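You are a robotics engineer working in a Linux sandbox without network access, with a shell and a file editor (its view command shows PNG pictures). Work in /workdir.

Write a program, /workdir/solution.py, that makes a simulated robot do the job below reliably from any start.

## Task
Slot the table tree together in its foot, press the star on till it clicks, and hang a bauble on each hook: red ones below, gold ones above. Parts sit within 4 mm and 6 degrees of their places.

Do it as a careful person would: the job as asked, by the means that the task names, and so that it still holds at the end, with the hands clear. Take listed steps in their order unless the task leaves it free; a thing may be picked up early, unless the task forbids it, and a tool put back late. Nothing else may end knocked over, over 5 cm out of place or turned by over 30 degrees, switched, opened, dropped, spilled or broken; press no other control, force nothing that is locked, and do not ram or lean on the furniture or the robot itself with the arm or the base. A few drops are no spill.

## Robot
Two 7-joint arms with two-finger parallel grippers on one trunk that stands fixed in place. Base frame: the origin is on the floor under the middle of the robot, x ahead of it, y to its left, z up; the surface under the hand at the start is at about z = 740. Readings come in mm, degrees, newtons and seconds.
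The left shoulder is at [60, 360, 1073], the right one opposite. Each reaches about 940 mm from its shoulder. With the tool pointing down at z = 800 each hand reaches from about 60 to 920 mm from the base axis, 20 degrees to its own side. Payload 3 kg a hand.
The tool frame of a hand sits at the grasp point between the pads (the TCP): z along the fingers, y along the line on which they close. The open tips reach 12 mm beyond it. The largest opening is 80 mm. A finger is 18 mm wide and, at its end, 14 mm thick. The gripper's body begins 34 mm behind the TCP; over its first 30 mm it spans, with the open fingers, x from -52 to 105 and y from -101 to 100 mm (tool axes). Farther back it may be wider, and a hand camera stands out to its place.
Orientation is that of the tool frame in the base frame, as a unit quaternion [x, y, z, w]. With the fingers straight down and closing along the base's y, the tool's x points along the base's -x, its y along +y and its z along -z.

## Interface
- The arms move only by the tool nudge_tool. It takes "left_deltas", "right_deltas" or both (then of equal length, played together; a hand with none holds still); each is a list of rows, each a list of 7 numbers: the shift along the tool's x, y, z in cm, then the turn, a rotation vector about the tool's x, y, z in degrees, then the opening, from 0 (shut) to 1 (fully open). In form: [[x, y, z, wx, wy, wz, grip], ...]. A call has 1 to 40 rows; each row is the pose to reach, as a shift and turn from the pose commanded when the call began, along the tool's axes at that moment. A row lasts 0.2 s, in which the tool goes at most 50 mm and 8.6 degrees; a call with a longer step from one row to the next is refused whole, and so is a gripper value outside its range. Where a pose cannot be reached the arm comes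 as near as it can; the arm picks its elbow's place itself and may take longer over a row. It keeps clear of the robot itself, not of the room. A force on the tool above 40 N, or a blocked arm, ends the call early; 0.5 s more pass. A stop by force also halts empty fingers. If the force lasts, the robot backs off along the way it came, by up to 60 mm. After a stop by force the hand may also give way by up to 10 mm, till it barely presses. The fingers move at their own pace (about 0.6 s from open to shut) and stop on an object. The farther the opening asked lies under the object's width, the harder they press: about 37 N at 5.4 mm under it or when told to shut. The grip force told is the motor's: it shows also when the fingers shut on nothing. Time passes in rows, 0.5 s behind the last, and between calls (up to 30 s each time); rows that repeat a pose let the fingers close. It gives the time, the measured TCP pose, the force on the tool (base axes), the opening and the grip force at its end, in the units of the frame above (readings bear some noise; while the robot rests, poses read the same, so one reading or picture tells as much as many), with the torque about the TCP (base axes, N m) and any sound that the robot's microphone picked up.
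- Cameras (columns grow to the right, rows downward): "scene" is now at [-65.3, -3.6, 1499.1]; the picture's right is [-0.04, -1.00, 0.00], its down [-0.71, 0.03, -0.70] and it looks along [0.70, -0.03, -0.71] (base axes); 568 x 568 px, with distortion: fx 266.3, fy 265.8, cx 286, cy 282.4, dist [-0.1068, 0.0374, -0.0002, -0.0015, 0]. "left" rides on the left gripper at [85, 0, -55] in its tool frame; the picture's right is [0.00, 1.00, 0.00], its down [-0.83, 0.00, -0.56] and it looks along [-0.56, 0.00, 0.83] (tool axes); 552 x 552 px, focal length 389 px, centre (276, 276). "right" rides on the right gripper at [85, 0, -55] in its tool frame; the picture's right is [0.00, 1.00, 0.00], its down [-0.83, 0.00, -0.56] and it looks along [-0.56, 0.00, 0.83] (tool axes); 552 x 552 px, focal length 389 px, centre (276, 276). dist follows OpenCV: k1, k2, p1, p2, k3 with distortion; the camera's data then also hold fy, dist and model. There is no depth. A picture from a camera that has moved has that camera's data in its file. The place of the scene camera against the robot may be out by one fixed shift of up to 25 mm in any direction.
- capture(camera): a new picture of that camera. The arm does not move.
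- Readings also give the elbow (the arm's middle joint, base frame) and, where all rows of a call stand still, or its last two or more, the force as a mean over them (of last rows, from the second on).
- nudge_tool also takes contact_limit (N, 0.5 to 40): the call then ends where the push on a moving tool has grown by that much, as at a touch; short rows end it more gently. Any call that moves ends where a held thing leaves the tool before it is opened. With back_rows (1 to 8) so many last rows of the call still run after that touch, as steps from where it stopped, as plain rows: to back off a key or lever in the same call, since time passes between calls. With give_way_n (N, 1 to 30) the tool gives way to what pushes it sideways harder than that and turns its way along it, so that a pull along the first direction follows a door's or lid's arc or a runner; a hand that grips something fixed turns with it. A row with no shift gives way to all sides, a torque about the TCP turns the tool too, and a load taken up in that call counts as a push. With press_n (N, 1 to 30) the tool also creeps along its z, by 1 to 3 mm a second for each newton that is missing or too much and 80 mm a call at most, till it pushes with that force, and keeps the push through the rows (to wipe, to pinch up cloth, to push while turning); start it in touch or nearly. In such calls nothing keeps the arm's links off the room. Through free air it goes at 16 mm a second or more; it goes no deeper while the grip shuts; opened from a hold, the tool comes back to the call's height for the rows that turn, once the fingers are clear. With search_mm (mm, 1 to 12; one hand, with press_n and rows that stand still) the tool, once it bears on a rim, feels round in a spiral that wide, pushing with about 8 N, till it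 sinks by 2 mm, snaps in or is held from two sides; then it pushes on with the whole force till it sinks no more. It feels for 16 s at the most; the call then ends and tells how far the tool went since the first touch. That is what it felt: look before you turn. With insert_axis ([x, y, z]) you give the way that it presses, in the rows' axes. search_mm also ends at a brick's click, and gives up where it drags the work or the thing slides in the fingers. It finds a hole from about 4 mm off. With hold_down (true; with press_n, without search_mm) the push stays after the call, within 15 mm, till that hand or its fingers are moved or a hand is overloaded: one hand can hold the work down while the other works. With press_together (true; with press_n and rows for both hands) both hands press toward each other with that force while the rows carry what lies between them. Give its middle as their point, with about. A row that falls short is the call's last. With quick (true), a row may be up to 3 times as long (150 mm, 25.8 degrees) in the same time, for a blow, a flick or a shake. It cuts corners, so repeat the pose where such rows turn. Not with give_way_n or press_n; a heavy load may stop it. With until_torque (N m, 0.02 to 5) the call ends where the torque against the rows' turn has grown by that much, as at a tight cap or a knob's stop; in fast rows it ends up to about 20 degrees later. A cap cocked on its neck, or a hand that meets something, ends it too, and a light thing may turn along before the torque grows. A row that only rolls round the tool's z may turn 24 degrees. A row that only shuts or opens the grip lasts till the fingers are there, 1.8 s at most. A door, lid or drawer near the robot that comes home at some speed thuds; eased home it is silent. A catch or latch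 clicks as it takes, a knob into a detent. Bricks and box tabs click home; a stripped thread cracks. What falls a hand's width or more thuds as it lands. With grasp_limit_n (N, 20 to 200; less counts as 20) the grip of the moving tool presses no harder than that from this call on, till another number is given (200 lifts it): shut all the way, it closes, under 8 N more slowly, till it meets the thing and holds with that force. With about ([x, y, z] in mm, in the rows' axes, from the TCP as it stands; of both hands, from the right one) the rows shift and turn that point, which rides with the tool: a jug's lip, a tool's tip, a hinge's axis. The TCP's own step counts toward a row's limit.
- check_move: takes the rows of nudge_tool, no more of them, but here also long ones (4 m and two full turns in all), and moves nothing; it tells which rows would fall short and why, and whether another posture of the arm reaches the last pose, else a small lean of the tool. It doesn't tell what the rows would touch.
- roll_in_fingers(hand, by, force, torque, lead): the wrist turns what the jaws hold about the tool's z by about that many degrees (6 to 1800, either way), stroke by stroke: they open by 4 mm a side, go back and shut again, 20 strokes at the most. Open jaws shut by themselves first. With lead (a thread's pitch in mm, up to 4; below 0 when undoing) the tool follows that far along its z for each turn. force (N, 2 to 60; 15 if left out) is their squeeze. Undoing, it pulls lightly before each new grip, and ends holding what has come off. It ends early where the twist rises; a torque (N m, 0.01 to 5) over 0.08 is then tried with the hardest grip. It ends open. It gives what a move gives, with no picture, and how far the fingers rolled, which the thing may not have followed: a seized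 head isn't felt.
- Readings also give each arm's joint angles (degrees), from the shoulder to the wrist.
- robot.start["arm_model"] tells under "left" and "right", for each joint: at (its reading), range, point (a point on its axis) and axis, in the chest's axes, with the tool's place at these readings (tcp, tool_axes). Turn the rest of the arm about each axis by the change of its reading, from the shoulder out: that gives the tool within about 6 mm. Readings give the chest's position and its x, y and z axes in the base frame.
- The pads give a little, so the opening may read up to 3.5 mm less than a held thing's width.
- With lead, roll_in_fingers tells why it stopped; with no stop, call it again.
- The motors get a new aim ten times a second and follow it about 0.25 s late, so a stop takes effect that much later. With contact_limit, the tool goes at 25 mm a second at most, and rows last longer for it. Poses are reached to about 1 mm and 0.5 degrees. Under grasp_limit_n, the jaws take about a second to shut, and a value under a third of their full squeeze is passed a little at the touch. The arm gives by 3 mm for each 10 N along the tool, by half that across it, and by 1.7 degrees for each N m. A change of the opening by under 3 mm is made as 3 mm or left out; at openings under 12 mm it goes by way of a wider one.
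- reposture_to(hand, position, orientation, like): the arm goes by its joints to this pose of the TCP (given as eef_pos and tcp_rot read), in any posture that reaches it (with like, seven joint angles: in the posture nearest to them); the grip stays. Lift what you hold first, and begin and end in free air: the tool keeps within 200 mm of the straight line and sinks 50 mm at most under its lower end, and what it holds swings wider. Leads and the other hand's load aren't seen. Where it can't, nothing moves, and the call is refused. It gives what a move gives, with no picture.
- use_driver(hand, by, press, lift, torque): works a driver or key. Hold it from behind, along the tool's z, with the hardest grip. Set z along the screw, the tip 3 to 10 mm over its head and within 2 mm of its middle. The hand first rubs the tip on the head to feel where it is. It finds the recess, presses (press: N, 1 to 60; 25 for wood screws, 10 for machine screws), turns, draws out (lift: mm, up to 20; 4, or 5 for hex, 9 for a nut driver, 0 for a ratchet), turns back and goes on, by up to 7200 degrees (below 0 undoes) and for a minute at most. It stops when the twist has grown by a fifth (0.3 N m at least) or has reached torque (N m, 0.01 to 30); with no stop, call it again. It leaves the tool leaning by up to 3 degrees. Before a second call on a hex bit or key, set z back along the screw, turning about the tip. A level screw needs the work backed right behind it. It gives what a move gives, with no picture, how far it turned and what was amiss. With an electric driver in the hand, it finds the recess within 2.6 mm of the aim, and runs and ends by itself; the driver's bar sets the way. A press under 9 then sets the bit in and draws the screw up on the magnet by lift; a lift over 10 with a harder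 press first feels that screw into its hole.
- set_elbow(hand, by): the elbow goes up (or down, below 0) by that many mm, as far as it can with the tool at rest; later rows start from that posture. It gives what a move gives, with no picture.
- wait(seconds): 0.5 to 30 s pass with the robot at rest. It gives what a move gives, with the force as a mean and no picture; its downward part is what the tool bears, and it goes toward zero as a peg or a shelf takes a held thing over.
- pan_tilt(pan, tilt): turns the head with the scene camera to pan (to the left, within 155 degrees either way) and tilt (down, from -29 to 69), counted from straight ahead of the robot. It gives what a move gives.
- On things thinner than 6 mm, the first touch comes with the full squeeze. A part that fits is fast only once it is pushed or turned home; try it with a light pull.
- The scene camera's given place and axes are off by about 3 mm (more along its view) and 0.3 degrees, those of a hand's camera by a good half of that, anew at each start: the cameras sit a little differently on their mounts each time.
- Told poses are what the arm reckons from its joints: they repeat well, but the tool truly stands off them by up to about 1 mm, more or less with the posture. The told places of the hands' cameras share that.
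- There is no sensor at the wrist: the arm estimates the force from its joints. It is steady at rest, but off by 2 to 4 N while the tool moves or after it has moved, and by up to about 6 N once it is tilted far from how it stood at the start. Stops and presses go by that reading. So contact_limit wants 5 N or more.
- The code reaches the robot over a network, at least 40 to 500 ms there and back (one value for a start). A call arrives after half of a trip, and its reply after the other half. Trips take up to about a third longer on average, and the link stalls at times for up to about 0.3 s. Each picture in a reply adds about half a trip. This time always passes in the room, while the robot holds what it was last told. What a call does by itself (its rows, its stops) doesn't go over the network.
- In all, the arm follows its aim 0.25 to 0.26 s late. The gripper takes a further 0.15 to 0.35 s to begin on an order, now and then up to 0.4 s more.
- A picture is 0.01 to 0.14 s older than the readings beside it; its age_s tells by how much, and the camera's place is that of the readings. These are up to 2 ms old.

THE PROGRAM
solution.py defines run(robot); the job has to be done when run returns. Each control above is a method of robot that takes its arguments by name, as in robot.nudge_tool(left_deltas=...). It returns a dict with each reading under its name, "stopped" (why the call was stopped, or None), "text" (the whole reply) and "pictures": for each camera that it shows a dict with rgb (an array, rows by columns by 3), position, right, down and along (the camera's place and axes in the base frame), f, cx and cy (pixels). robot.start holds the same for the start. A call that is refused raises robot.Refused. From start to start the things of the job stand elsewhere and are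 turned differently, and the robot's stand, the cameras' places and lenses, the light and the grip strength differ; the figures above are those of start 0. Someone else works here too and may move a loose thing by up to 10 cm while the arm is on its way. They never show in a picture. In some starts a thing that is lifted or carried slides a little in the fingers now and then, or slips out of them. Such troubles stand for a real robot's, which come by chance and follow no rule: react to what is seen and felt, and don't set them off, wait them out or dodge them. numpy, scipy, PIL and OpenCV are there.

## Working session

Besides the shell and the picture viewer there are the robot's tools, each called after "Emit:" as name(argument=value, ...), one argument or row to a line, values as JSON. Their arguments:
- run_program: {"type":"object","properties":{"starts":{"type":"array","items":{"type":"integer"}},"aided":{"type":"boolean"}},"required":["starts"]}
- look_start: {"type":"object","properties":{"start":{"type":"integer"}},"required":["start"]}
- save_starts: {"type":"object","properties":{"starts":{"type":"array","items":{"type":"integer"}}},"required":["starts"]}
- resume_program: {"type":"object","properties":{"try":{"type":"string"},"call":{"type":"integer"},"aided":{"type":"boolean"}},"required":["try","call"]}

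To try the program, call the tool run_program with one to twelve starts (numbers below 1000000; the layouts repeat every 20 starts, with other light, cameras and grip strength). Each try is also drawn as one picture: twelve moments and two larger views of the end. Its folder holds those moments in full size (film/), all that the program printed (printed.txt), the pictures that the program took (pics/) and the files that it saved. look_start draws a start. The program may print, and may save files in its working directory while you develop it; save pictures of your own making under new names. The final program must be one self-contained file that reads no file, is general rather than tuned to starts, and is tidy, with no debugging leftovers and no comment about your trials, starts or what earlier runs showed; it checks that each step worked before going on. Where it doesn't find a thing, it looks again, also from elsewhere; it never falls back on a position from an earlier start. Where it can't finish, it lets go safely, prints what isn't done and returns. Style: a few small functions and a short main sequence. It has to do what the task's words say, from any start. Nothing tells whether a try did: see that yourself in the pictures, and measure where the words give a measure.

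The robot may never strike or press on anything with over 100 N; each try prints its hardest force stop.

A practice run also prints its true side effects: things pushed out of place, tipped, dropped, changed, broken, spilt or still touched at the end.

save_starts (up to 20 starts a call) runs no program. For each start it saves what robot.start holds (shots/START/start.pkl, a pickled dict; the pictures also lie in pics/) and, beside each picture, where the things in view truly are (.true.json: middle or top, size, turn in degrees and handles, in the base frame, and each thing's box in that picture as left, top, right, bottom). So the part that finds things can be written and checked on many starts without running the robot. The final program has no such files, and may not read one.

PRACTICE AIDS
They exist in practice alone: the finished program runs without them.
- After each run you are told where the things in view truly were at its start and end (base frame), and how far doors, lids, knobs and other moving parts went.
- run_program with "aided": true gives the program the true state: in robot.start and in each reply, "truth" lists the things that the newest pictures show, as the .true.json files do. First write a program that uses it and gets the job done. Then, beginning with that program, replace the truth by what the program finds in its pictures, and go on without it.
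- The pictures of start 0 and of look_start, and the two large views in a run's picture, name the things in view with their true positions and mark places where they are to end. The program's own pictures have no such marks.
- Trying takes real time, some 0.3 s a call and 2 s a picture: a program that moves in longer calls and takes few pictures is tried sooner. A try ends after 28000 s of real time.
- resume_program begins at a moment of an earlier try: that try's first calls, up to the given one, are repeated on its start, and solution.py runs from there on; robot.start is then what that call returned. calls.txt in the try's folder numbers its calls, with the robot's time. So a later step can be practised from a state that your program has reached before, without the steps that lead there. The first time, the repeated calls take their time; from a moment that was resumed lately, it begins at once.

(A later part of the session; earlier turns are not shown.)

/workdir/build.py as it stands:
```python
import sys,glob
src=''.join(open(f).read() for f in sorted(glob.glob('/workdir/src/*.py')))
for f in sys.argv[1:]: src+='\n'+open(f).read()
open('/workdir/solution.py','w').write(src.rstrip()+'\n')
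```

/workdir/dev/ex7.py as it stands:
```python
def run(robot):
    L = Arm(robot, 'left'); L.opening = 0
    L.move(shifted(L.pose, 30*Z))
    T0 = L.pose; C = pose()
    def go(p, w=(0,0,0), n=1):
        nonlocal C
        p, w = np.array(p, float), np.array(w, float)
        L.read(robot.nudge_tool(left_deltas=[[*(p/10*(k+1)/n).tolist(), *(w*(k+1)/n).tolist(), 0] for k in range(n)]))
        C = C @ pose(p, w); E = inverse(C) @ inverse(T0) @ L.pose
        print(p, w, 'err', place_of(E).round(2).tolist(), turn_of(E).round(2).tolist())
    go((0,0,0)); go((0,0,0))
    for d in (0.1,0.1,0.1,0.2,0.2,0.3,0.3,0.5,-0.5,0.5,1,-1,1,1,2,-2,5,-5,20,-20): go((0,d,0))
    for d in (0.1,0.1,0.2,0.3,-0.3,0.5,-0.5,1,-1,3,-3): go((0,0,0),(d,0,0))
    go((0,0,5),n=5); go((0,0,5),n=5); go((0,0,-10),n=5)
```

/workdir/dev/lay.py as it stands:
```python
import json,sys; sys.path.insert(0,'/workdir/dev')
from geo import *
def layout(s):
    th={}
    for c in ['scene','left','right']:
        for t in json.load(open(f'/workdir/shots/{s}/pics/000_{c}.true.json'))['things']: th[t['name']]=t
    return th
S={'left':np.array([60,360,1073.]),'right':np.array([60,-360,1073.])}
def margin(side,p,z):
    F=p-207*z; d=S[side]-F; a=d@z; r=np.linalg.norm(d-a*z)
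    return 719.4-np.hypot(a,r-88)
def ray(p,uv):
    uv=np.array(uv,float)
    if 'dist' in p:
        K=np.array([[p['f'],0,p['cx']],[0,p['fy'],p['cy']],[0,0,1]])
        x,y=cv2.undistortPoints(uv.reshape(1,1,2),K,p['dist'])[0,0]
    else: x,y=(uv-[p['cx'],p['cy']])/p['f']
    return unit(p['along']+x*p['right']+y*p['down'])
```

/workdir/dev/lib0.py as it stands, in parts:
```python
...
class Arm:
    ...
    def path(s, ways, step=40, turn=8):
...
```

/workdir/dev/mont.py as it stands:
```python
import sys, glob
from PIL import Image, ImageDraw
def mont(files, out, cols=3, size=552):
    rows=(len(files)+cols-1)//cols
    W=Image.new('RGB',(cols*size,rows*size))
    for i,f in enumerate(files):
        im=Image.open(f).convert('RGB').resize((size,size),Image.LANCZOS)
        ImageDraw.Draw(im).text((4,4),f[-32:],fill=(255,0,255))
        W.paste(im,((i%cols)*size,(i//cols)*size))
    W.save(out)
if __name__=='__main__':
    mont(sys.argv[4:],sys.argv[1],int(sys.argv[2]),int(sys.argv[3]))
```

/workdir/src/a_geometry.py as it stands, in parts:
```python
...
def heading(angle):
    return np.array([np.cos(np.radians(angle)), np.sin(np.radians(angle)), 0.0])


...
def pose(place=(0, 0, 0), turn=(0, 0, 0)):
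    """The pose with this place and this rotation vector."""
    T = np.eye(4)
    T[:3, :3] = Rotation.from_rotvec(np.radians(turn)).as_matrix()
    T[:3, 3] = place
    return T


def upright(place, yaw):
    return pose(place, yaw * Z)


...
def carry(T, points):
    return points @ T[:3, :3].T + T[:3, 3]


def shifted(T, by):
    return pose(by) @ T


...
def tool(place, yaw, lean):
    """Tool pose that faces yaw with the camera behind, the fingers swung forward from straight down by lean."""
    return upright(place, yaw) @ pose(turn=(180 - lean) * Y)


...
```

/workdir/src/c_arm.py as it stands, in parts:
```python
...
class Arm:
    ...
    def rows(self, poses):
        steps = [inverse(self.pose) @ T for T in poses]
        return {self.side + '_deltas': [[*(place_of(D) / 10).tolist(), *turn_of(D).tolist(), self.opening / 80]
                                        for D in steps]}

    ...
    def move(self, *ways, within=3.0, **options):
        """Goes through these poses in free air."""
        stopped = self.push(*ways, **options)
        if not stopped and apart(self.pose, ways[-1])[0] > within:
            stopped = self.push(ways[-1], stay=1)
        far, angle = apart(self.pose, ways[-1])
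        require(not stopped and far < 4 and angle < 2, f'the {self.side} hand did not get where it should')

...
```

Emit:
run_program(
  starts=[2,11,7],
)

```text
start 2: the program ran to its end; ended at 136 s after 73 calls; force stops 0; side effects: none; picture: runs/013_start2/film.png
truly, at the start (base frame, mm): tree foot middle [706.0, 0.0, 750.0], turned -141.0 degrees; four-hook tree half middle [789.0, 175.0, 844.0], turned -149.0 degrees; two-hook tree half middle [766.0, 255.0, 850.0], turned -149.0 degrees; hanging bauble middle [485.0, -49.0, 776.0], turned -129.0 degrees; hanging bauble middle [493.0, -134.0, 776.0], turned -129.0 degrees; hanging bauble middle [447.0, -96.0, 776.0], turned -129.0 degrees; hanging bauble middle [531.0, -87.0, 776.0], turned -129.0 degrees; hanging bauble middle [408.0, -142.0, 776.0], turned -129.0 degrees; hanging bauble middle [455.0, -180.0, 776.0], turned -129.0 degrees; tree star middle [539.0, -172.0, 785.0], turned 141.0 degrees; bauble board middle [493.0, -134.0, 751.0], turned -129.0 degrees; tree board middle [782.0, 218.0, 748.0], turned -149.0 degrees
truly, at the end (base frame, mm): tree foot middle [706.0, 0.0, 750.0], turned -141.0 degrees; four-hook tree half middle [706.0, 0.0, 846.0], turned -141.0 degrees; two-hook tree half middle [713.0, -8.0, 852.0], turned -50.0 degrees; hanging bauble middle [485.0, -49.0, 776.0], turned -129.0 degrees; hanging bauble middle [493.0, -134.0, 776.0], turned -129.0 degrees; hanging bauble middle [447.0, -96.0, 776.0], turned -129.0 degrees; hanging bauble middle [531.0, -87.0, 776.0], turned -129.0 degrees; hanging bauble middle [408.0, -142.0, 776.0], turned -129.0 degrees; hanging bauble middle [455.0, -180.0, 776.0], turned -129.0 degrees;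 tree star middle [539.0, -172.0, 785.0], turned 141.0 degrees; bauble board middle [493.0, -134.0, 751.0], turned -129.0 degrees
.9, -0.8] w=5.0 q=[25, 11, 8, 98, -5, 57, 14] 
  #56 t=95.6 r 10  p=[514.3, -148.1, 1201.2] F=[0.7, 2.5, -0.2] w=79.9 q=[32, -26, -9, 135, 14, 44, -35] 
  #57 capture {'camera': 'right'}
  fit12 green n=1 share=0.68 [648.8  12.5 968.8] yaw 160.3 tilt [ 0.1 -0. ]
  #58 t=98.1 r 9  p=[429.8, -370.1, 1119.1] F=[0.8, 1.6, 1.3] w=79.9 q=[2, -43, -3, 155, -2, 53, 0] 
slip [ 0.3 -2.6 -3.2] yaw 0.5 tilt [0.1 0. ]
  #59 t=99.8 l 6  p=[695.5, 12.5, 1153.3] F=[1.3, 1.5, -0.8] w=5.0 q=[18, 23, 11, 80, 1, 64, -22] 
  #60 t=101.0 l 3  p=[695.5, 12.4, 1133.6] F=[2.0, 1.6, -0.8] w=5.0 q=[18, 23, 12, 83, 1, 61, -23] 
  #61 t=109.5 l 40 {'contact_limit': 8} p=[695.5, 11.6, 1014.4] F=[1.5, 0.9, 0.1] w=5.0 q=[18, 27, 11, 94, 1, 46, -24] 
  #62 t=114.5 l 22 {'contact_limit': 8} p=[695.5, 11.8, 950.7] F=[2.1, -0.1, -0.7] w=5.0 q=[18, 32, 11, 96, 0, 38, -24] 
two [-0.1 -0.  22.8] yaw -0.2 tilt [-0.1 -0. ]
  #63 t=115.4 l 2  p=[695.3, 12.1, 948.9] F=[1.6, 0.9, -0.6] w=5.0 q=[18, 32, 11, 97, 1, 38, -24] 
  #64 t=119.8 l 19 {'contact_limit': 6} p=[696.1, 13.5, 927.7] F=[1.9, 0.4, 5.0] w=5.0 q=[18, 34, 11, 97, 1, 35, -24] 
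lower (0, 0) 0.02414368001427647
  #65 t=122.0 l 4  p=[696.0, 13.5, 927.7] F=[2.4, 0.3, 0.1] w=32.0 q=[18, 34, 11, 97, 0, 36, -24] 
  #66 t=123.1 l 3  p=[688.0, 22.5, 966.8] F=[2.9, 1.9, 0.1] w=32.0 q=[17, 29, 12, 99, 1, 39, -25] 
  #67 t=124.1 l 2  p=[688.9, 22.5, 971.9] F=[1.6, 0.6, 0.1] w=32.0 q=[17, 28, 12, 99, 1, 39, -25] 
  #68 t=127.6 l 15  p=[431.3, 370.6, 1120.6] F=[1.5, 0.6, -0.6] w=32.0 q=[-2, -43, 0, 154, 0, 54, -2] 
  #69 t=130.8 r 13  p=[600.7, -58.6, 1046.4] F=[0.2, 1.3, 0.4] w=79.9 q=[17, 13, 13, 105, -3, 61, 2] 
  #70 capture {'camera': 'right'}
  #71 t=133.1 r 8  p=[623.0, -145.0, 1005.9] F=[0.2, 0.1, -0.7] w=79.9 q=[5, 7, 15, 125, 24, 32, -59] 
  #72 capture {'camera': 'right'}
  fit13 green n=2 share=0.50 [705.8   1.1 745.7] yaw 39.6 tilt [0.1 0.1]
  fit14 green n=2 share=0.78 [706.9   0.9 745.4] yaw -50.3 tilt [ 0.6 -0.1]
  fit15 green n=2 share=0.50 [706.    1.3 745.8] yaw 39.6 tilt [0.1 0. ]
  fit16 green n=2 share=0.79 [706.9   0.9 745.4] yaw -50.3 tilt [ 0.7 -0.1]
  #73 t=136.0 r 10  p=[430.2, -369.6, 1120.9] F=[-0.3, 0.9, 0.2] w=79.9 q=[-13, -44, 10, 154, 10, 55, -10] 
STATE pose([1.3, -1.3, -1.29], [-0.004, -0.015, -0.142]) , pose([0.48, -0.59, 1.63], [0.044, 0.1, 0.116]) , pose([706.58, -0.29, 746.44], [-0.0, -0.0, -140.639]) , pose([705.96, 1.25, 745.79], [0.135, 0.059, 39.643]) , pose([706.91, 0.91, 745.41], [0.572, -0.388, -50.293])

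start 11: the program crashed; ended at 153 s after 74 calls; force stops 0; side effects: tree upper is still touched; picture: runs/013_start11/film.png
truly, at the start (base frame, mm): tree foot middle [728.0, -5.0, 750.0], turned -158.0 degrees; four-hook tree half middle [944.0, 93.0, 844.0], turned -105.0 degrees; two-hook tree half middle [872.0, 134.0, 850.0], turned -105.0 degrees; hanging bauble middle [528.0, -88.0, 776.0], turned -134.0 degrees; hanging bauble middle [530.0, -173.0, 776.0], turned -134.0 degrees; hanging bauble middle [487.0, -132.0, 776.0], turned -134.0 degrees; hanging bauble middle [572.0, -130.0, 776.0], turned -134.0 degrees; hanging bauble middle [445.0, -175.0, 776.0], turned -134.0 degrees; hanging bauble middle [489.0, -216.0, 776.0], turned -134.0 degrees; tree star middle [574.0, -214.0, 785.0], turned 136.0 degrees; bauble board middle [530.0, -173.0, 751.0], turned -134.0 degrees
truly, at the end (base frame, mm): tree foot middle [728.0, -4.0, 750.0], turned -158.0 degrees; four-hook tree half middle [728.0, -4.0, 846.0], turned -158.0 degrees; two-hook tree half middle [660.0, 10.0, 1077.0], turned 160.0 degrees; hanging bauble middle [528.0, -88.0, 776.0], turned -134.0 degrees; hanging bauble middle [530.0, -173.0, 776.0], turned -134.0 degrees; hanging bauble middle [487.0, -132.0, 776.0], turned -134.0 degrees; hanging bauble middle [572.0, -130.0, 776.0], turned -134.0 degrees; hanging bauble middle [445.0, -175.0, 776.0], turned -134.0 degrees; hanging bauble middle [489.0, -216.0, 776.0], turned -134.0 degrees; tree star middle [574.0, -214.0, 785.0], turned 136.0 degrees; bauble board middle [530.0, -173.0, 751.0], turned -134.0 degrees
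131.0 l 15  p=[771.6, 171.1, 1045.4] F=[-0.3, 1.6, -1.2] w=80.0 q=[-2, 39, 26, 70, -17, 74, 8] 
  #64 capture {'camera': 'left'}
  #65 t=134.1 l 8  p=[698.8, 323.1, 1006.0] F=[-0.6, 1.5, -0.4] w=80.0 q=[-34, 15, 37, 119, 8, 31, -44] 
  #66 capture {'camera': 'left'}
  fit16 green n=2 share=0.81 [864.2 175.6 744.3] yaw -125.1 tilt [ 0.4 -0.1]
  #68 t=139.0 l 15  p=[839.5, 142.6, 958.9] F=[0.7, 1.7, -0.1] w=31.4 q=[20, 54, 2, 56, -33, 66, 89] 
  #69 t=140.7 l 4  p=[852.8, 160.8, 919.8] F=[0.4, 1.1, 1.0] w=31.4 q=[19, 59, 1, 54, -33, 63, 89] 
  #70 t=142.9 l 4  p=[852.5, 160.8, 919.6] F=[-0.6, 1.7, 0.3] w=5.0 q=[19, 59, 1, 53, -33, 63, 88] 
  #71 t=144.8 l 5  p=[852.9, 160.3, 944.9] F=[1.2, 0.7, -0.6] w=5.0 q=[19, 57, 1, 53, -33, 65, 87] 
  #72 t=147.2 l 22  p=[851.3, 160.3, 1080.1] F=[1.4, 1.7, 1.2] w=5.0 q=[21, 62, -1, 25, -28, 85, 76] 
  #73 t=150.6 l 11  p=[652.1, 12.6, 1147.3] F=[-0.1, -0.5, -0.9] w=5.0 q=[8, 9, 25, 107, -15, 36, 21] 
  #74 t=153.1 r 10  p=[522.2, -180.2, 1190.2] F=[0.2, -2.0, 1.2] w=80.0 q=[24, -26, -5, 136, 14, 45, -33] the right wrist leant on something, up to 49 N | stops so far: 1 | stopped in row 9 (right hand): the arm was blocked; the commanded pose is now the measured one
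Traceback (most recent call last):
  File "solution.py", line 720, in run
    held = inspect_half(L, R, half, held, foot)
  File "solution.py", line 623, in inspect_half
    view = right.look_at(place_of(shown) + 90 * Z, 340, 50, 25)
  File "solution.py", line 477, in look_at
    self.travel(shifted(T, target - carry(T @ CAMERA, distance * Z)), stay=1)
    ~~~~~~~~~~~^^^^^^^^^^^^^^^^^^^^^^^^^^^^^^^^^^^^^^^^^^^^^^^^^^^^^^^^^^^^^^
  File "solution.py", line 485, in travel
    self.move(*(shifted(T, max(0, CLEAR_Z - T[2, 3]) * Z) for T in (self.pose, goal)), goal, **options)
    ~~~~~~~~~^^^^^^^^^^^^^^^^^^^^^^^^^^^^^^^^^^^^^^^^^^^^^^^^^^^^^^^^^^^^^^^^^^^^^^^^^^^^^^^^^^^^^^^^^^
  File "solution.py", line 452, in move
    require(not stopped and far < 4 and angle < 2, f'the {self.side} hand did not get where it should')
    ~~~~~~~^^^^^^^^^^^^^^^^^^^^^^^^^^^^^^^^^^^^^^^^^^^^^^^^^^^^^^^^^^^^^^^^^^^^^^^^^^^^^^^^^^^^^^^^^^^^
  File "solution.py", line 414, in require
    raise Trouble(message)
<run_path>.Trouble: the right hand did not get where it should

start 7: the program crashed; ended at 36 s after 20 calls; force stops 0; side effects: none; picture: runs/013_start7/film.png
truly, at the start (base frame, mm): tree foot middle [677.0, 5.0, 750.0], turned -114.0 degrees; four-hook tree half middle [930.0, 74.0, 844.0], turned -146.0 degrees; two-hook tree half middle [904.0, 152.0, 850.0], turned -146.0 degrees; hanging bauble middle [525.0, -77.0, 776.0], turned -118.0 degrees; hanging bauble middle [549.0, -158.0, 776.0], turned -118.0 degrees; hanging bauble middle [496.0, -130.0, 776.0], turned -118.0 degrees; hanging bauble middle [578.0, -105.0, 776.0], turned -118.0 degrees; hanging bauble middle [468.0, -182.0, 776.0], turned -118.0 degrees; hanging bauble middle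 [521.0, -211.0, 776.0], turned -118.0 degrees; tree star middle [602.0, -186.0, 785.0], turned 152.0 degrees; bauble board middle [549.0, -158.0, 751.0], turned -118.0 degrees; tree board middle [922.0, 116.0, 748.0], turned -146.0 degrees
truly, at the end (base frame, mm): tree foot middle [677.0, 5.0, 750.0], turned -114.0 degrees; four-hook tree half middle [930.0, 74.0, 844.0], turned -146.0 degrees; two-hook tree half middle [904.0, 152.0, 850.0], turned -146.0 degrees; hanging bauble middle [525.0, -77.0, 776.0], turned -118.0 degrees; hanging bauble middle [549.0, -158.0, 776.0], turned -118.0 degrees; hanging bauble middle [496.0, -130.0, 776.0], turned -118.0 degrees; hanging bauble middle [578.0, -105.0, 776.0], turned -118.0 degrees; hanging bauble middle [468.0, -182.0, 776.0], turned -118.0 degrees; hanging bauble middle [521.0, -211.0, 776.0], turned -118.0 degrees; tree star middle [602.0, -186.0, 785.0], turned 152.0 degrees; tree board middle [922.0, 116.0, 748.0], turned -146.0 degrees; bauble board middle [549.0, -158.0, 751.0], turned -118.0 degrees
 
  #11 t=22.5 l 13  p=[574.4, 64.5, 987.2] F=[-0.5, -0.3, 0.1] w=80.0 q=[19, 13, 11, 115, -3, 52, 2] 
  #12 capture {'camera': 'left'}
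  fit3 white n=1 share=1.00 [679.6   3.3 746. ] yaw 66.2 tilt [0. 0.]
  #13 t=25.8 l 11  p=[652.5, 77.9, 961.7] F=[-2.9, -1.9, -0.9] w=80.0 q=[15, 27, 12, 97, -10, 60, -38] 
  #14 capture {'camera': 'left'}
  #15 t=29.1 l 11  p=[503.9, 103.4, 954.0] F=[-1.1, 0.8, 0.1] w=80.0 q=[14, -1, 16, 146, 0, 18, 1] 
  #16 capture {'camera': 'left'}
  #17 t=32.2 l 11  p=[601.8, -10.6, 961.6] F=[-1.2, -1.9, 0.7] w=80.0 q=[20, 28, 16, 97, -5, 59, 47] 
  #18 capture {'camera': 'left'}
  fit4 white n=4 share=1.00 [677.7   4.2 746.7] yaw 66.1 tilt [0. 0.] mount [-0.2 -0.2  0.1] [0.2, 0.0, 0.05]
  #19 t=35.4 l 11  p=[805.0, 108.2, 1042.4] F=[0.2, -1.4, -1.4] w=80.0 q=[15, 62, 12, 26, -11, 93, 5] 
  #20 t=36.3 l 2  p=[804.7, 107.9, 1043.0] F=[-0.3, -0.6, -0.8] w=80.0 q=[15, 62, 12, 26, -11, 92, 5] 
Traceback (most recent call last):
  File "solution.py", line 714, in run
    P = bring_within_reach(L, half, rack, foot)
  File "solution.py", line 604, in bring_within_reach
    poses = find_halves(arm, seats, rack.near)
  File "solution.py", line 544, in find_halves
    holder, view = seek(arm, spot, [p + 60 * Z for p in near], 'tree half')
                   ~~~~^^^^^^^^^^^^^^^^^^^^^^^^^^^^^^^^^^^^^^^^^^^^^^^^^^^^
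  File "solution.py", line 511, in seek
    view = arm.look_at(target, distance, arm.facing(target), 55)
  File "solution.py", line 477, in look_at
    self.travel(shifted(T, target - carry(T @ CAMERA, distance * Z)), stay=1)
    ~~~~~~~~~~~^^^^^^^^^^^^^^^^^^^^^^^^^^^^^^^^^^^^^^^^^^^^^^^^^^^^^^^^^^^^^^
  File "solution.py", line 485, in travel
    self.move(*(shifted(T, max(0, CLEAR_Z - T[2, 3]) * Z) for T in (self.pose, goal)), goal, **options)
    ~~~~~~~~~^^^^^^^^^^^^^^^^^^^^^^^^^^^^^^^^^^^^^^^^^^^^^^^^^^^^^^^^^^^^^^^^^^^^^^^^^^^^^^^^^^^^^^^^^^
  File "solution.py", line 452, in move
    require(not stopped and far < 4 and angle < 2, f'the {self.side} hand did not get where it should')
    ~~~~~~~^^^^^^^^^^^^^^^^^^^^^^^^^^^^^^^^^^^^^^^^^^^^^^^^^^^^^^^^^^^^^^^^^^^^^^^^^^^^^^^^^^^^^^^^^^^^
  File "solution.py", line 414, in require
    raise Trouble(message)
<run_path>.Trouble: the left hand did not get where it should
```

```bash
cd /workdir; grep -v capture runs/013_start2/printed.txt | sed -n 28,58p | cut -c1-150; echo; grep -v capture runs/013_start11/printed.txt | sed -n 24,70p | cut -c1-150
```

```text
  #31 t=50.6 r 9  p=[430.6, -370.4, 1119.8] F=[0.6, 3.1, 0.6] w=79.9 q=[2, -43, -4, 154, -2, 54, 0] 
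slip [ 0.4 -2.5 -3. ] yaw 0.2 tilt [ 0.2 -0.1]
  #32 t=53.3 l 10  p=[691.3, -11.9, 984.5] F=[0.5, 1.7, -1.5] w=5.0 q=[37, 34, -1, 86, -35, 57, 95] 
  #33 t=54.8 l 5  p=[692.0, -11.9, 947.1] F=[0.3, 1.4, -0.5] w=5.0 q=[37, 37, -1, 87, -36, 54, 96] 
  #34 t=57.4 l 18 {'contact_limit': 6} p=[692.7, -10.6, 938.7] F=[1.1, 2.3, -1.3] w=5.0 q=[37, 38, -2, 87, -36, 53, 97] stopped in row 10 (left hand):
lower (0, 0) 13.773525370300916
  #35 t=58.3 l 2  p=[691.7, -10.8, 947.0] F=[1.4, 1.2, 0.0] w=5.0 q=[37, 37, -1, 87, -36, 54, 97] 
  #36 t=62.7 l 19 {'contact_limit': 6} p=[692.5, -12.3, 924.3] F=[-0.7, 2.2, 3.8] w=5.0 q=[37, 39, -2, 87, -37, 52, 98] 
lower (0, 0) -0.5796833185054027
  #37 t=64.9 l 4  p=[692.5, -12.1, 924.4] F=[0.2, 1.8, -1.3] w=32.0 q=[37, 39, -2, 87, -37, 52, 98] 
  #38 t=66.0 l 3  p=[675.1, -25.0, 960.2] F=[1.4, 1.9, -1.1] w=32.0 q=[39, 35, -1, 88, -36, 55, 97] 
  #39 t=67.0 l 2  p=[675.2, -27.7, 962.9] F=[1.0, 0.2, -0.6] w=32.0 q=[39, 35, -1, 87, -36, 56, 98] 
  #40 t=70.3 l 14  p=[600.9, 59.1, 1047.8] F=[1.2, 0.9, -1.0] w=79.9 q=[16, 13, 15, 105, -4, 61, 2] 
  #42 t=72.4 l 7  p=[596.8, 139.8, 1006.8] F=[2.3, 0.6, 0.3] w=79.9 q=[7, 3, 15, 131, 23, 28, -49] 
  fit10 green n=2 share=0.89 [706.9  -0.9 746.1] yaw -140.7 tilt [0.1 0. ]
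four in foot [ 0.2  0.6 -0.3] yaw -0.0 tilt [0.1 0. ]
  #44 t=75.0 l 9  p=[664.4, 240.0, 1044.7] F=[0.7, 0.7, 0.1] w=79.9 q=[5, 13, 6, 106, -2, 60, 1] 
  #46 t=77.3 l 8  p=[648.1, 336.4, 1005.5] F=[2.6, 0.3, 0.0] w=79.9 q=[-6, 5, 6, 128, 27, 33, -61] 
  fit11 green n=2 share=0.72 [775.1 260.2 744.4] yaw 31.3 tilt [-0. -0.]
  #49 t=81.3 l 17  p=[797.3, 275.5, 1029.4] F=[0.5, 0.6, 0.2] w=32.4 q=[0, 62, 13, 25, -2, 104, -140] 
  #50 t=82.6 l 3  p=[800.9, 276.6, 965.8] F=[1.0, 0.7, 0.3] w=32.4 q=[-2, 57, 12, 45, -1, 90, -142] 
  #51 t=84.0 l 4  p=[789.4, 269.8, 922.9] F=[1.6, 1.9, 0.9] w=32.4 q=[-2, 54, 13, 57, -1, 82, -142] 
  #52 t=85.7 l 4  p=[789.5, 269.6, 922.9] F=[1.8, 1.2, 1.3] w=5.0 q=[-2, 54, 13, 57, -1, 82, -142] 
  #53 t=87.3 l 5  p=[790.0, 269.8, 948.1] F=[1.8, 0.7, 0.4] w=5.0 q=[-2, 53, 13, 55, -1, 85, -142] 
  #54 t=88.8 l 31  p=[789.2, 268.9, 1053.0] F=[2.1, 0.2, -0.4] w=5.0 q=[1, 60, 13, 27, -2, 106, -141] 
  #55 t=93.1 l 18  p=[631.9, 15.3, 1150.5] F=[1.7, 0.9, -0.8] w=5.0 q=[25, 11, 8, 98, -5, 57, 14] 
  #56 t=95.6 r 10  p=[514.3, -148.1, 1201.2] F=[0.7, 2.5, -0.2] w=79.9 q=[32, -26, -9, 135, 14, 44, -35] 
  fit12 green n=1 share=0.68 [648.8  12.5 968.8] yaw 160.3 tilt [ 0.1 -0. ]
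  #58 t=98.1 r 9  p=[429.8, -370.1, 1119.1] F=[0.8, 1.6, 1.3] w=79.9 q=[2, -43, -3, 155, -2, 53, 0] 
slip [ 0.3 -2.6 -3.2] yaw 0.5 tilt [0.1 0. ]
  #59 t=99.8 l 6  p=[695.5, 12.5, 1153.3] F=[1.3, 1.5, -0.8] w=5.0 q=[18, 23, 11, 80, 1, 64, -22] 

  #27 t=53.9 l 15  p=[804.4, 236.8, 796.2] F=[1.3, 0.2, 1.1] w=43.3 q=[-26, 66, 32, 93, -51, -13, -2] 
  #28 t=56.1 l 4  p=[803.9, 236.7, 795.6] F=[-0.9, 0.6, -1.5] w=80.0 q=[-25, 66, 31, 93, -50, -13, -2] 
  #29 t=57.8 l 4  p=[775.4, 256.2, 824.6] F=[-1.4, -0.2, -1.1] w=80.0 q=[-28, 58, 30, 103, -51, -16, 0] 
  #30 t=61.6 l 15  p=[715.6, 223.1, 1046.1] F=[1.5, 2.1, -1.3] w=80.0 q=[-34, 35, 58, 91, -31, 71, 18] 
  #32 t=64.7 l 7  p=[686.1, 300.0, 1005.1] F=[-0.5, 1.9, -1.3] w=80.0 q=[-65, 32, 72, 121, -34, 33, -10] 
  fit9 green n=2 share=0.82 [859.6 161.5 744.4] yaw -123.9 tilt [0.9 0. ]
  fit10 green n=2 share=0.77 [809.9 233.2 744.1] yaw -124.1 tilt [0.6 0.1]
  fit11 green n=2 share=0.81 [859.7 161.5 744.4] yaw -123.9 tilt [1. 0.]
  fit12 green n=2 share=0.77 [809.9 233.2 744.1] yaw -124.1 tilt [0.6 0.1]
  #35 t=69.8 l 15  p=[834.2, 129.2, 958.5] F=[1.2, 1.4, 1.2] w=31.9 q=[9, 58, 27, 54, -56, 74, 97] 
  #36 t=71.5 l 4  p=[846.3, 146.5, 919.0] F=[1.4, 0.9, 0.8] w=31.9 q=[8, 62, 26, 52, -56, 70, 97] 
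  #37 t=73.5 l 4  p=[845.8, 147.0, 919.1] F=[0.8, 1.7, 1.5] w=5.0 q=[8, 62, 26, 52, -56, 70, 96] 
  #38 t=75.4 l 5  p=[846.4, 146.8, 944.2] F=[1.5, 1.6, 1.0] w=5.0 q=[8, 60, 26, 52, -55, 72, 95] 
  #39 t=79.3 l 15  p=[650.8, 12.6, 982.5] F=[-1.7, 0.8, -1.5] w=5.0 q=[-16, 30, 49, 112, -60, 27, 52] 
  #40 t=82.1 r 10  p=[536.4, -153.0, 1037.0] F=[0.2, -2.3, 0.7] w=80.0 q=[37, -11, -13, 145, 32, 20, -54] 
  fit13 green n=1 share=0.75 [670.9   7.3 806.9] yaw 159.9 tilt [-0.3  0.2]
  #42 t=85.4 r 9  p=[430.2, -370.1, 1120.6] F=[1.1, 0.8, -1.1] w=80.0 q=[-1, -43, 0, 154, 0, 54, -2] 
slip [-0.2 -2.  -1. ] yaw 0.0 tilt [-0.1 -0.1]
  #43 t=87.8 l 8  p=[710.2, -12.3, 981.5] F=[0.1, 0.2, -0.2] w=5.0 q=[6, 40, 37, 87, -60, 57, 88] 
  #44 t=89.7 l 5  p=[709.9, -11.6, 944.5] F=[-0.3, 1.1, 0.5] w=5.0 q=[7, 42, 35, 88, -63, 54, 91] 
  #45 t=94.4 l 18 {'contact_limit': 6} p=[709.8, -13.5, 923.1] F=[0.7, -0.4, 1.6] w=5.0 q=[8, 44, 33, 88, -64, 53, 93] stopped in row 18 (left hand): 
lower (0, 0) 0.5332087768135807
  #46 t=96.5 l 4  p=[709.8, -13.5, 923.1] F=[0.7, -0.5, 1.4] w=32.0 q=[8, 44, 33, 88, -64, 53, 93] 
  #47 t=98.0 l 3  p=[688.2, -21.9, 961.7] F=[0.3, 0.8, -0.4] w=32.0 q=[8, 38, 35, 91, -61, 55, 93] 
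  #48 t=101.2 l 12  p=[622.7, 53.5, 1047.9] F=[0.6, 1.9, -0.2] w=80.0 q=[-23, 30, 61, 99, -28, 68, 17] 
  #50 t=104.3 l 8  p=[643.7, 143.4, 1005.1] F=[-0.6, -0.4, -1.6] w=80.0 q=[-53, 34, 75, 120, -30, 35, -22] 
  fit14 green n=2 share=0.81 [728.2  -6.  746.6] yaw -158.0 tilt [0.5 0. ]
four in foot [ 0.7  0.7 -0.4] yaw -0.2 tilt [0.5 0. ]
  #52 t=107.9 l 10  p=[715.4, 221.5, 1046.4] F=[0.3, 1.2, 0.0] w=80.0 q=[-30, 32, 53, 91, -27, 69, 16] 
  #54 t=111.0 l 8  p=[643.7, 379.0, 1005.9] F=[-1.5, 0.7, -0.3] w=80.0 q=[-83, 23, 80, 129, -15, 30, -32] 
  fit15 green n=2 share=0.78 [810.  233.4 744.1] yaw -124.1 tilt [0.6 0. ]
  #57 t=115.5 l 12  p=[776.8, 256.4, 824.8] F=[-0.8, 0.1, 0.1] w=80.0 q=[-32, 59, 39, 108, -22, -16, -32] 
  #58 t=117.1 l 4  p=[804.0, 237.6, 796.5] F=[-2.0, -0.1, -1.5] w=80.0 q=[-27, 66, 38, 99, -21, -14, -32] 
  #59 t=119.7 l 4  p=[803.9, 237.9, 796.6] F=[-1.7, 0.2, -0.2] w=43.3 q=[-28, 66, 38, 99, -21, -14, -33] 
  #60 t=122.8 l 11  p=[858.9, 179.9, 796.6] F=[-4.4, 3.6, 3.5] w=43.3 q=[-16, 72, 36, 80, -18, -6, -32] 
  #61 t=125.7 l 4  p=[858.5, 179.6, 796.6] F=[-2.2, 1.0, -0.5] w=80.0 q=[-16, 72, 36, 80, -18, -6, -32] 
  #62 t=127.1 l 3  p=[831.7, 198.7, 825.0] F=[-0.9, 0.8, -0.2] w=80.0 q=[-21, 64, 37, 92, -18, -9, -30] 
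  #63 t=131.0 l 15  p=[771.6, 171.1, 1045.4] F=[-0.3, 1.6, -1.2] w=80.0 q=[-2, 39, 26, 70, -17, 74, 8] 
  #65 t=134.1 l 8  p=[698.8, 323.1, 1006.0] F=[-0.6, 1.5, -0.4] w=80.0 q=[-34, 15, 37, 119, 8, 31, -44] 
  fit16 green n=2 share=0.81 [864.2 175.6 744.3] yaw -125.1 tilt [ 0.4 -0.1]
  #68 t=139.0 l 15  p=[839.5, 142.6, 958.9] F=[0.7, 1.7, -0.1] w=31.4 q=[20, 54, 2, 56, -33, 66, 89] 
  #69 t=140.7 l 4  p=[852.8, 160.8, 919.8] F=[0.4, 1.1, 1.0] w=31.4 q=[19, 59, 1, 54, -33, 63, 89] 
  #70 t=142.9 l 4  p=[852.5, 160.8, 919.6] F=[-0.6, 1.7, 0.3] w=5.0 q=[19, 59, 1, 53, -33, 63, 88] 
  #71 t=144.8 l 5  p=[852.9, 160.3, 944.9] F=[1.2, 0.7, -0.6] w=5.0 q=[19, 57, 1, 53, -33, 65, 87] 
  #72 t=147.2 l 22  p=[851.3, 160.3, 1080.1] F=[1.4, 1.7, 1.2] w=5.0 q=[21, 62, -1, 25, -28, 85, 76] 
  #73 t=150.6 l 11  p=[652.1, 12.6, 1147.3] F=[-0.1, -0.5, -0.9] w=5.0 q=[8, 9, 25, 107, -15, 36, 21] 
  #74 t=153.1 r 10  p=[522.2, -180.2, 1190.2] F=[0.2, -2.0, 1.2] w=80.0 q=[24, -26, -5, 136, 14, 45, -33] the right wrist leant on something, up to 49
```

View /workdir/runs/013_start11/film.png

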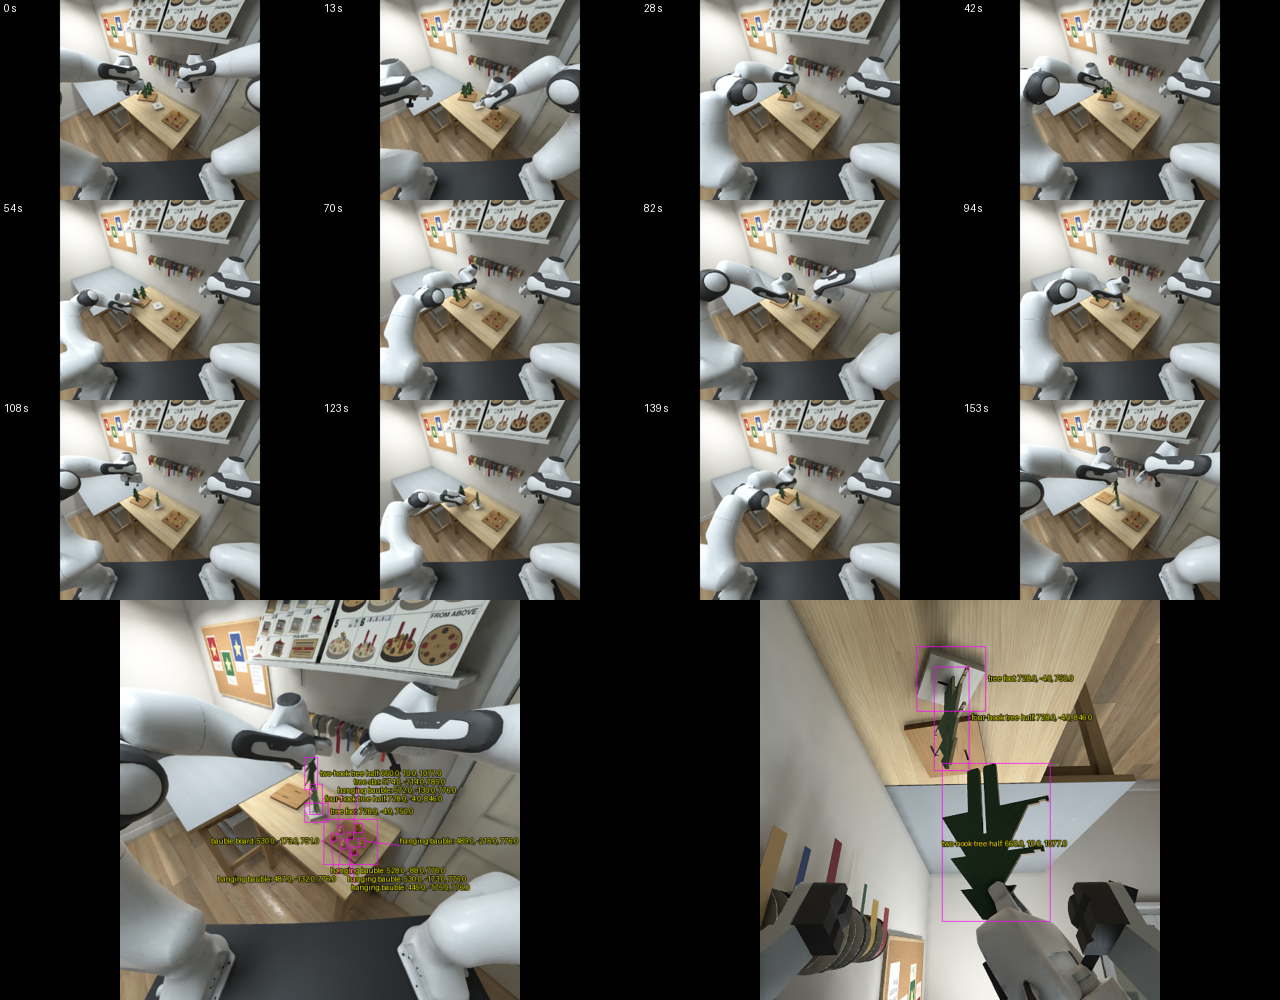

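```bash
cd /workdir; for r in runs/00[2-6]*; do echo $r $(ls $r/pics | grep png | tr '\n' ' '); done; python dev/mont.py pics/m.png 6 260 $(ls runs/002_start1/pics/*_right.png | head -18)
```

```text
runs/002_start1 000_left.png 000_right.png 000_scene.png
runs/003_start18 000_left.png 000_right.png 000_scene.png 003_left.png 006_left.png 010_left.png 013_left.png 016_left.png 021_right.png 025_right.png 030_right.png 033_right.png 037_right.png
runs/004_start18 000_left.png 000_right.png 000_scene.png 003_right.png 006_right.png 011_left.png 013_left.png 015_left.png 018_left.png 034_scene.png
runs/005_start18 000_left.png 000_right.png 000_scene.png 013_left.png 014_scene.png 020_left.png 025_left.png 028_right.png 030_right.png 031_scene.png
runs/006_start18 000_left.png 000_right.png 000_scene.png 013_scene.png 026_scene.png 039_scene.png
```

View /workdir/pics/m.png

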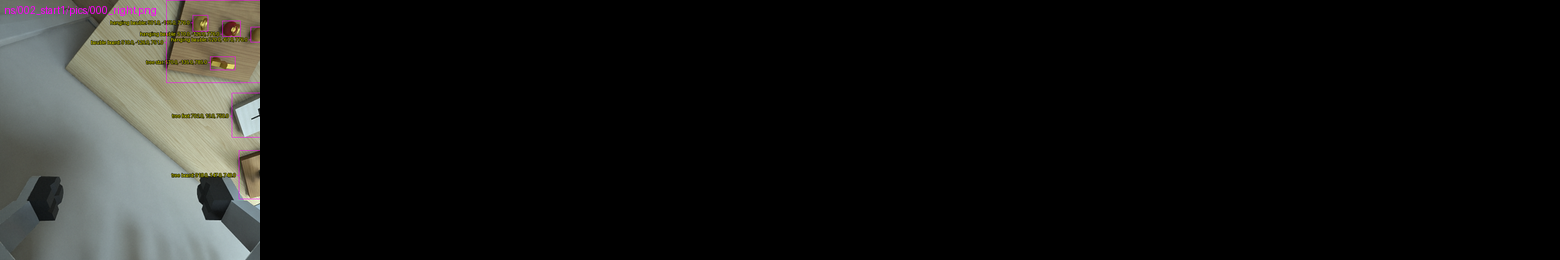

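```bash
cd /workdir; python dev/mont.py pics/m.png 3 500 runs/003_start18/pics/0{21,25,30,33,37}_right.png runs/004_start18/pics/003_right.png
```

```text
(no output)
```

View /workdir/pics/m.png

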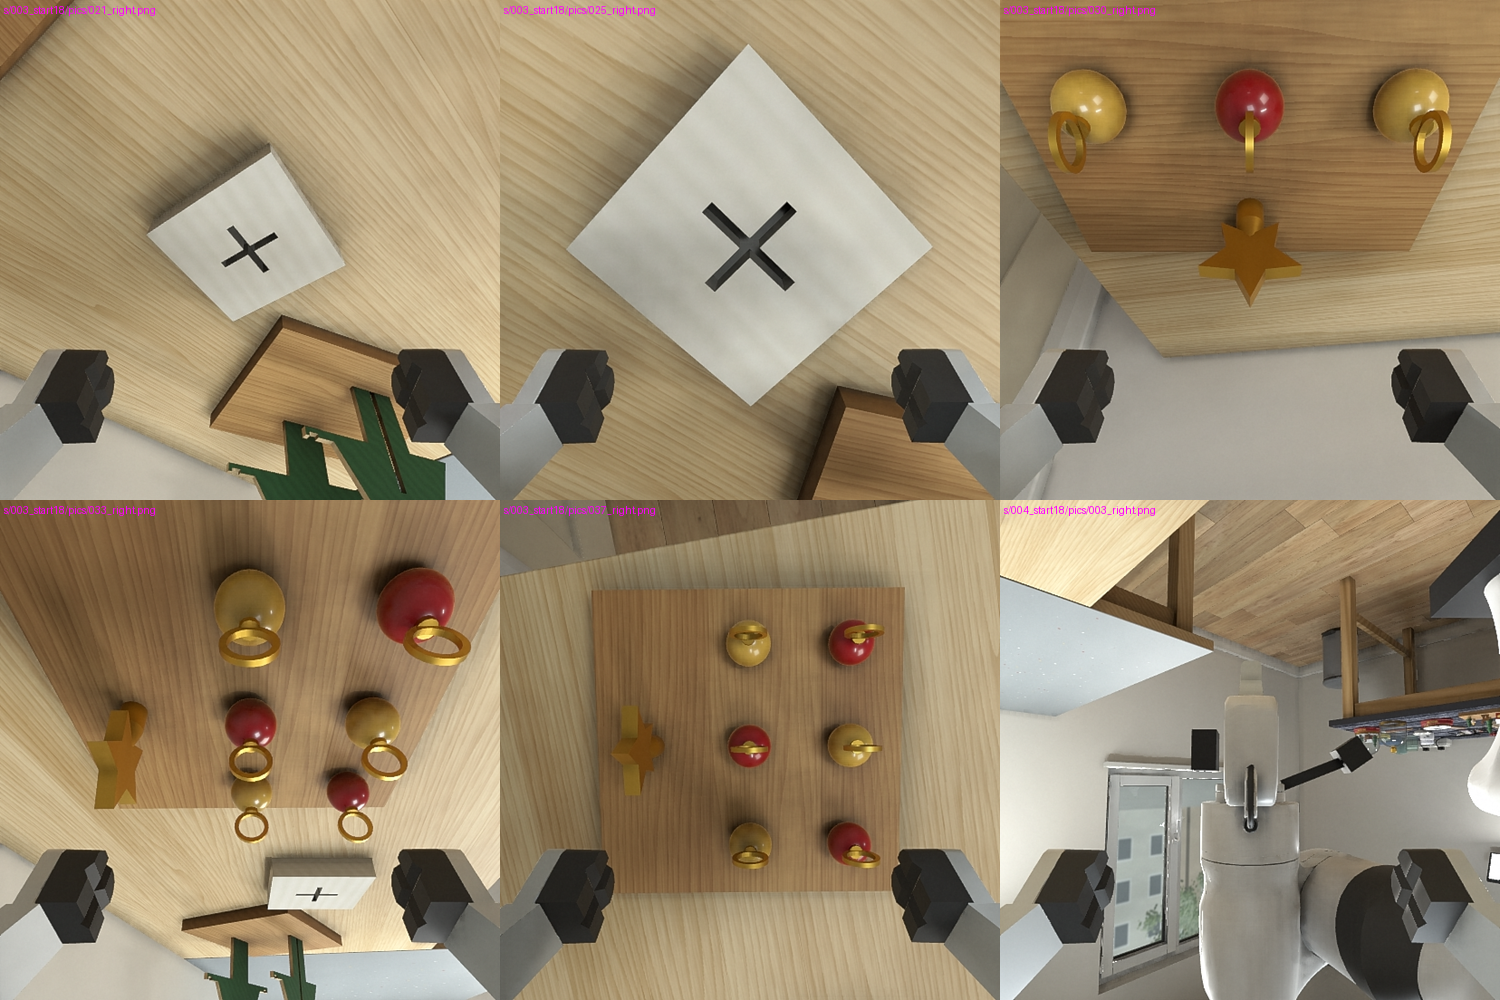

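```bash
cd /workdir; python - <<'E'
import sys,json; sys.path.insert(0,'dev')
from lay import layout
B=[(*layout(s)['bauble board']['centre'][:2],layout(s)['bauble board']['yaw']) for s in range(20)]
open('dev/ex7.py','w').write('B='+repr(B)+'''
def run(robot):
    R = Arm(robot, 'right')
    R.move(tool((430,-200,1000),35,25))
    def ok(*ways):
        t = robot.check_move(**R.rows(ways))['text']
        return '+' if 'every row' in t else ('o' if 'another posture' in t and 'no other' not in t else '-'), t
    shown=0
    for s,(x,y,yaw) in enumerate(B):
        out=f'{s:2d} {x} {y} {yaw}: '
        for lean in (25,40):
            for a,b in ((60,0),(60,-60),(0,0),(0,-60),(-60,0)):
                p = carry(upright((x,y,789),yaw),np.array([a,b,0.]))
                G = tool(p,yaw+180,lean)@pose(-6*Z)
                c,t=ok(shifted(G,80*Z),G); out+=c
                if c!='+' and shown<2: shown+=1; print(t)
            out+=' '
        print(out)
    for fx,fy in ((673,7),(754,6),(730,-47),(701,-38),(677,27)):
        out=f'{fx} {fy}: '
        for u,v,lean in ((76.5,65,45),(62.5,125,30)):
            for h in range(110,291,15):
                G = tool(np.array([fx,fy,746+v])+u*heading(h),h-180,lean)@pose(-6*Z)
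                out+=ok(shifted(G,70*heading(h)+80*Z),shifted(G,40*heading(h)),G)[0]
            out+=' '
        print(out)
''')
E
python build.py dev/log.py dev/ex7.py
```

```text
(no output)
```

Emit:
run_program(
  starts=[8],
  aided=true,
)

```text
start 8: the program ran to its end; ended at 106 s after 331 calls; force stops 0; side effects: none; picture: runs/014_start8/film.png
truly, at the start (base frame, mm): tree foot middle [713.0, -28.0, 750.0], turned -129.0 degrees; four-hook tree half middle [886.0, 95.0, 844.0], turned -146.0 degrees; two-hook tree half middle [859.0, 173.0, 850.0], turned -146.0 degrees; hanging bauble middle [422.0, -13.0, 776.0], turned -133.0 degrees; hanging bauble middle [426.0, -98.0, 776.0], turned -133.0 degrees; hanging bauble middle [382.0, -57.0, 776.0], turned -133.0 degrees; hanging bauble middle [466.0, -54.0, 776.0], turned -133.0 degrees; hanging bauble middle [341.0, -101.0, 776.0], turned -133.0 degrees; hanging bauble middle [385.0, -142.0, 776.0], turned -133.0 degrees; tree star middle [470.0, -138.0, 785.0], turned 137.0 degrees; bauble board middle [426.0, -98.0, 751.0], turned -133.0 degrees; tree board middle [877.0, 137.0, 748.0], turned -146.0 degrees
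truly, at the end (base frame, mm): tree foot middle [713.0, -28.0, 750.0], turned -129.0 degrees; four-hook tree half middle [886.0, 95.0, 844.0], turned -146.0 degrees; two-hook tree half middle [859.0, 173.0, 850.0], turned -146.0 degrees; hanging bauble middle [422.0, -13.0, 776.0], turned -133.0 degrees; hanging bauble middle [426.0, -98.0, 776.0], turned -133.0 degrees; hanging bauble middle [382.0, -57.0, 776.0], turned -133.0 degrees; hanging bauble middle [466.0, -54.0, 776.0], turned -133.0 degrees; hanging bauble middle [341.0, -101.0, 776.0], turned -133.0 degrees; hanging bauble middle [385.0, -142.0, 776.0], turned -133.0 degrees; tree star middle [470.0, -138.0, 785.0], turned 137.0 degrees; bauble board middle [426.0, -98.0, 751.0], turned -133.0 degrees; tree board middle [877.0, 137.0, 748.0], turned -146.0 degrees
 0 508.0 -194.0 -122.0: +++++ +++++ 
 1 510.0 -126.0 -99.0: +++++ +++++ 
 2 493.0 -134.0 -129.0: +++++ +++++ 
 3 445.0 -125.0 -119.0: +++++ +++++ 
 4 577.0 -175.0 -154.0: +++++ +++++ 
 5 479.0 -108.0 -150.0: +++++ +++++ 
 6 538.0 -136.0 -120.0: +++++ +++++ 
 7 549.0 -158.0 -118.0: +++++ +++++ 
 8 426.0 -98.0 -133.0: +++++ +++++ 
 9 497.0 -133.0 -141.0: +++++ +++++ 
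10 440.0 -107.0 -142.0: +++++ +++++ 
11 530.0 -173.0 -134.0: +++++ +++++ 
12 475.0 -83.0 -134.0: +++++ +++++ 
13 512.0 -127.0 -115.0: +++++ +++++ 
14 538.0 -106.0 -145.0: +++++ +++++ 
15 514.0 -157.0 -172.0: +++++ +++++ 
16 563.0 -143.0 -149.0: +++++ +++++ 
17 544.0 -221.0 -149.0: +++++ +++++ 
18 502.0 -182.0 -145.0: +++++ +++++ 
19 548.0 -118.0 -133.0: +++++ +++++ 
673 7: o++++++++++++ --o++++++++++ 
754 6: -o+++++++++++ ----+++++++++ 
730 -47: oo+++++++++++ ---++++++++++ 
701 -38: o++++++++++++ --+++++++++++ 
677 27: -++++++++++++ --o++++++++++
```

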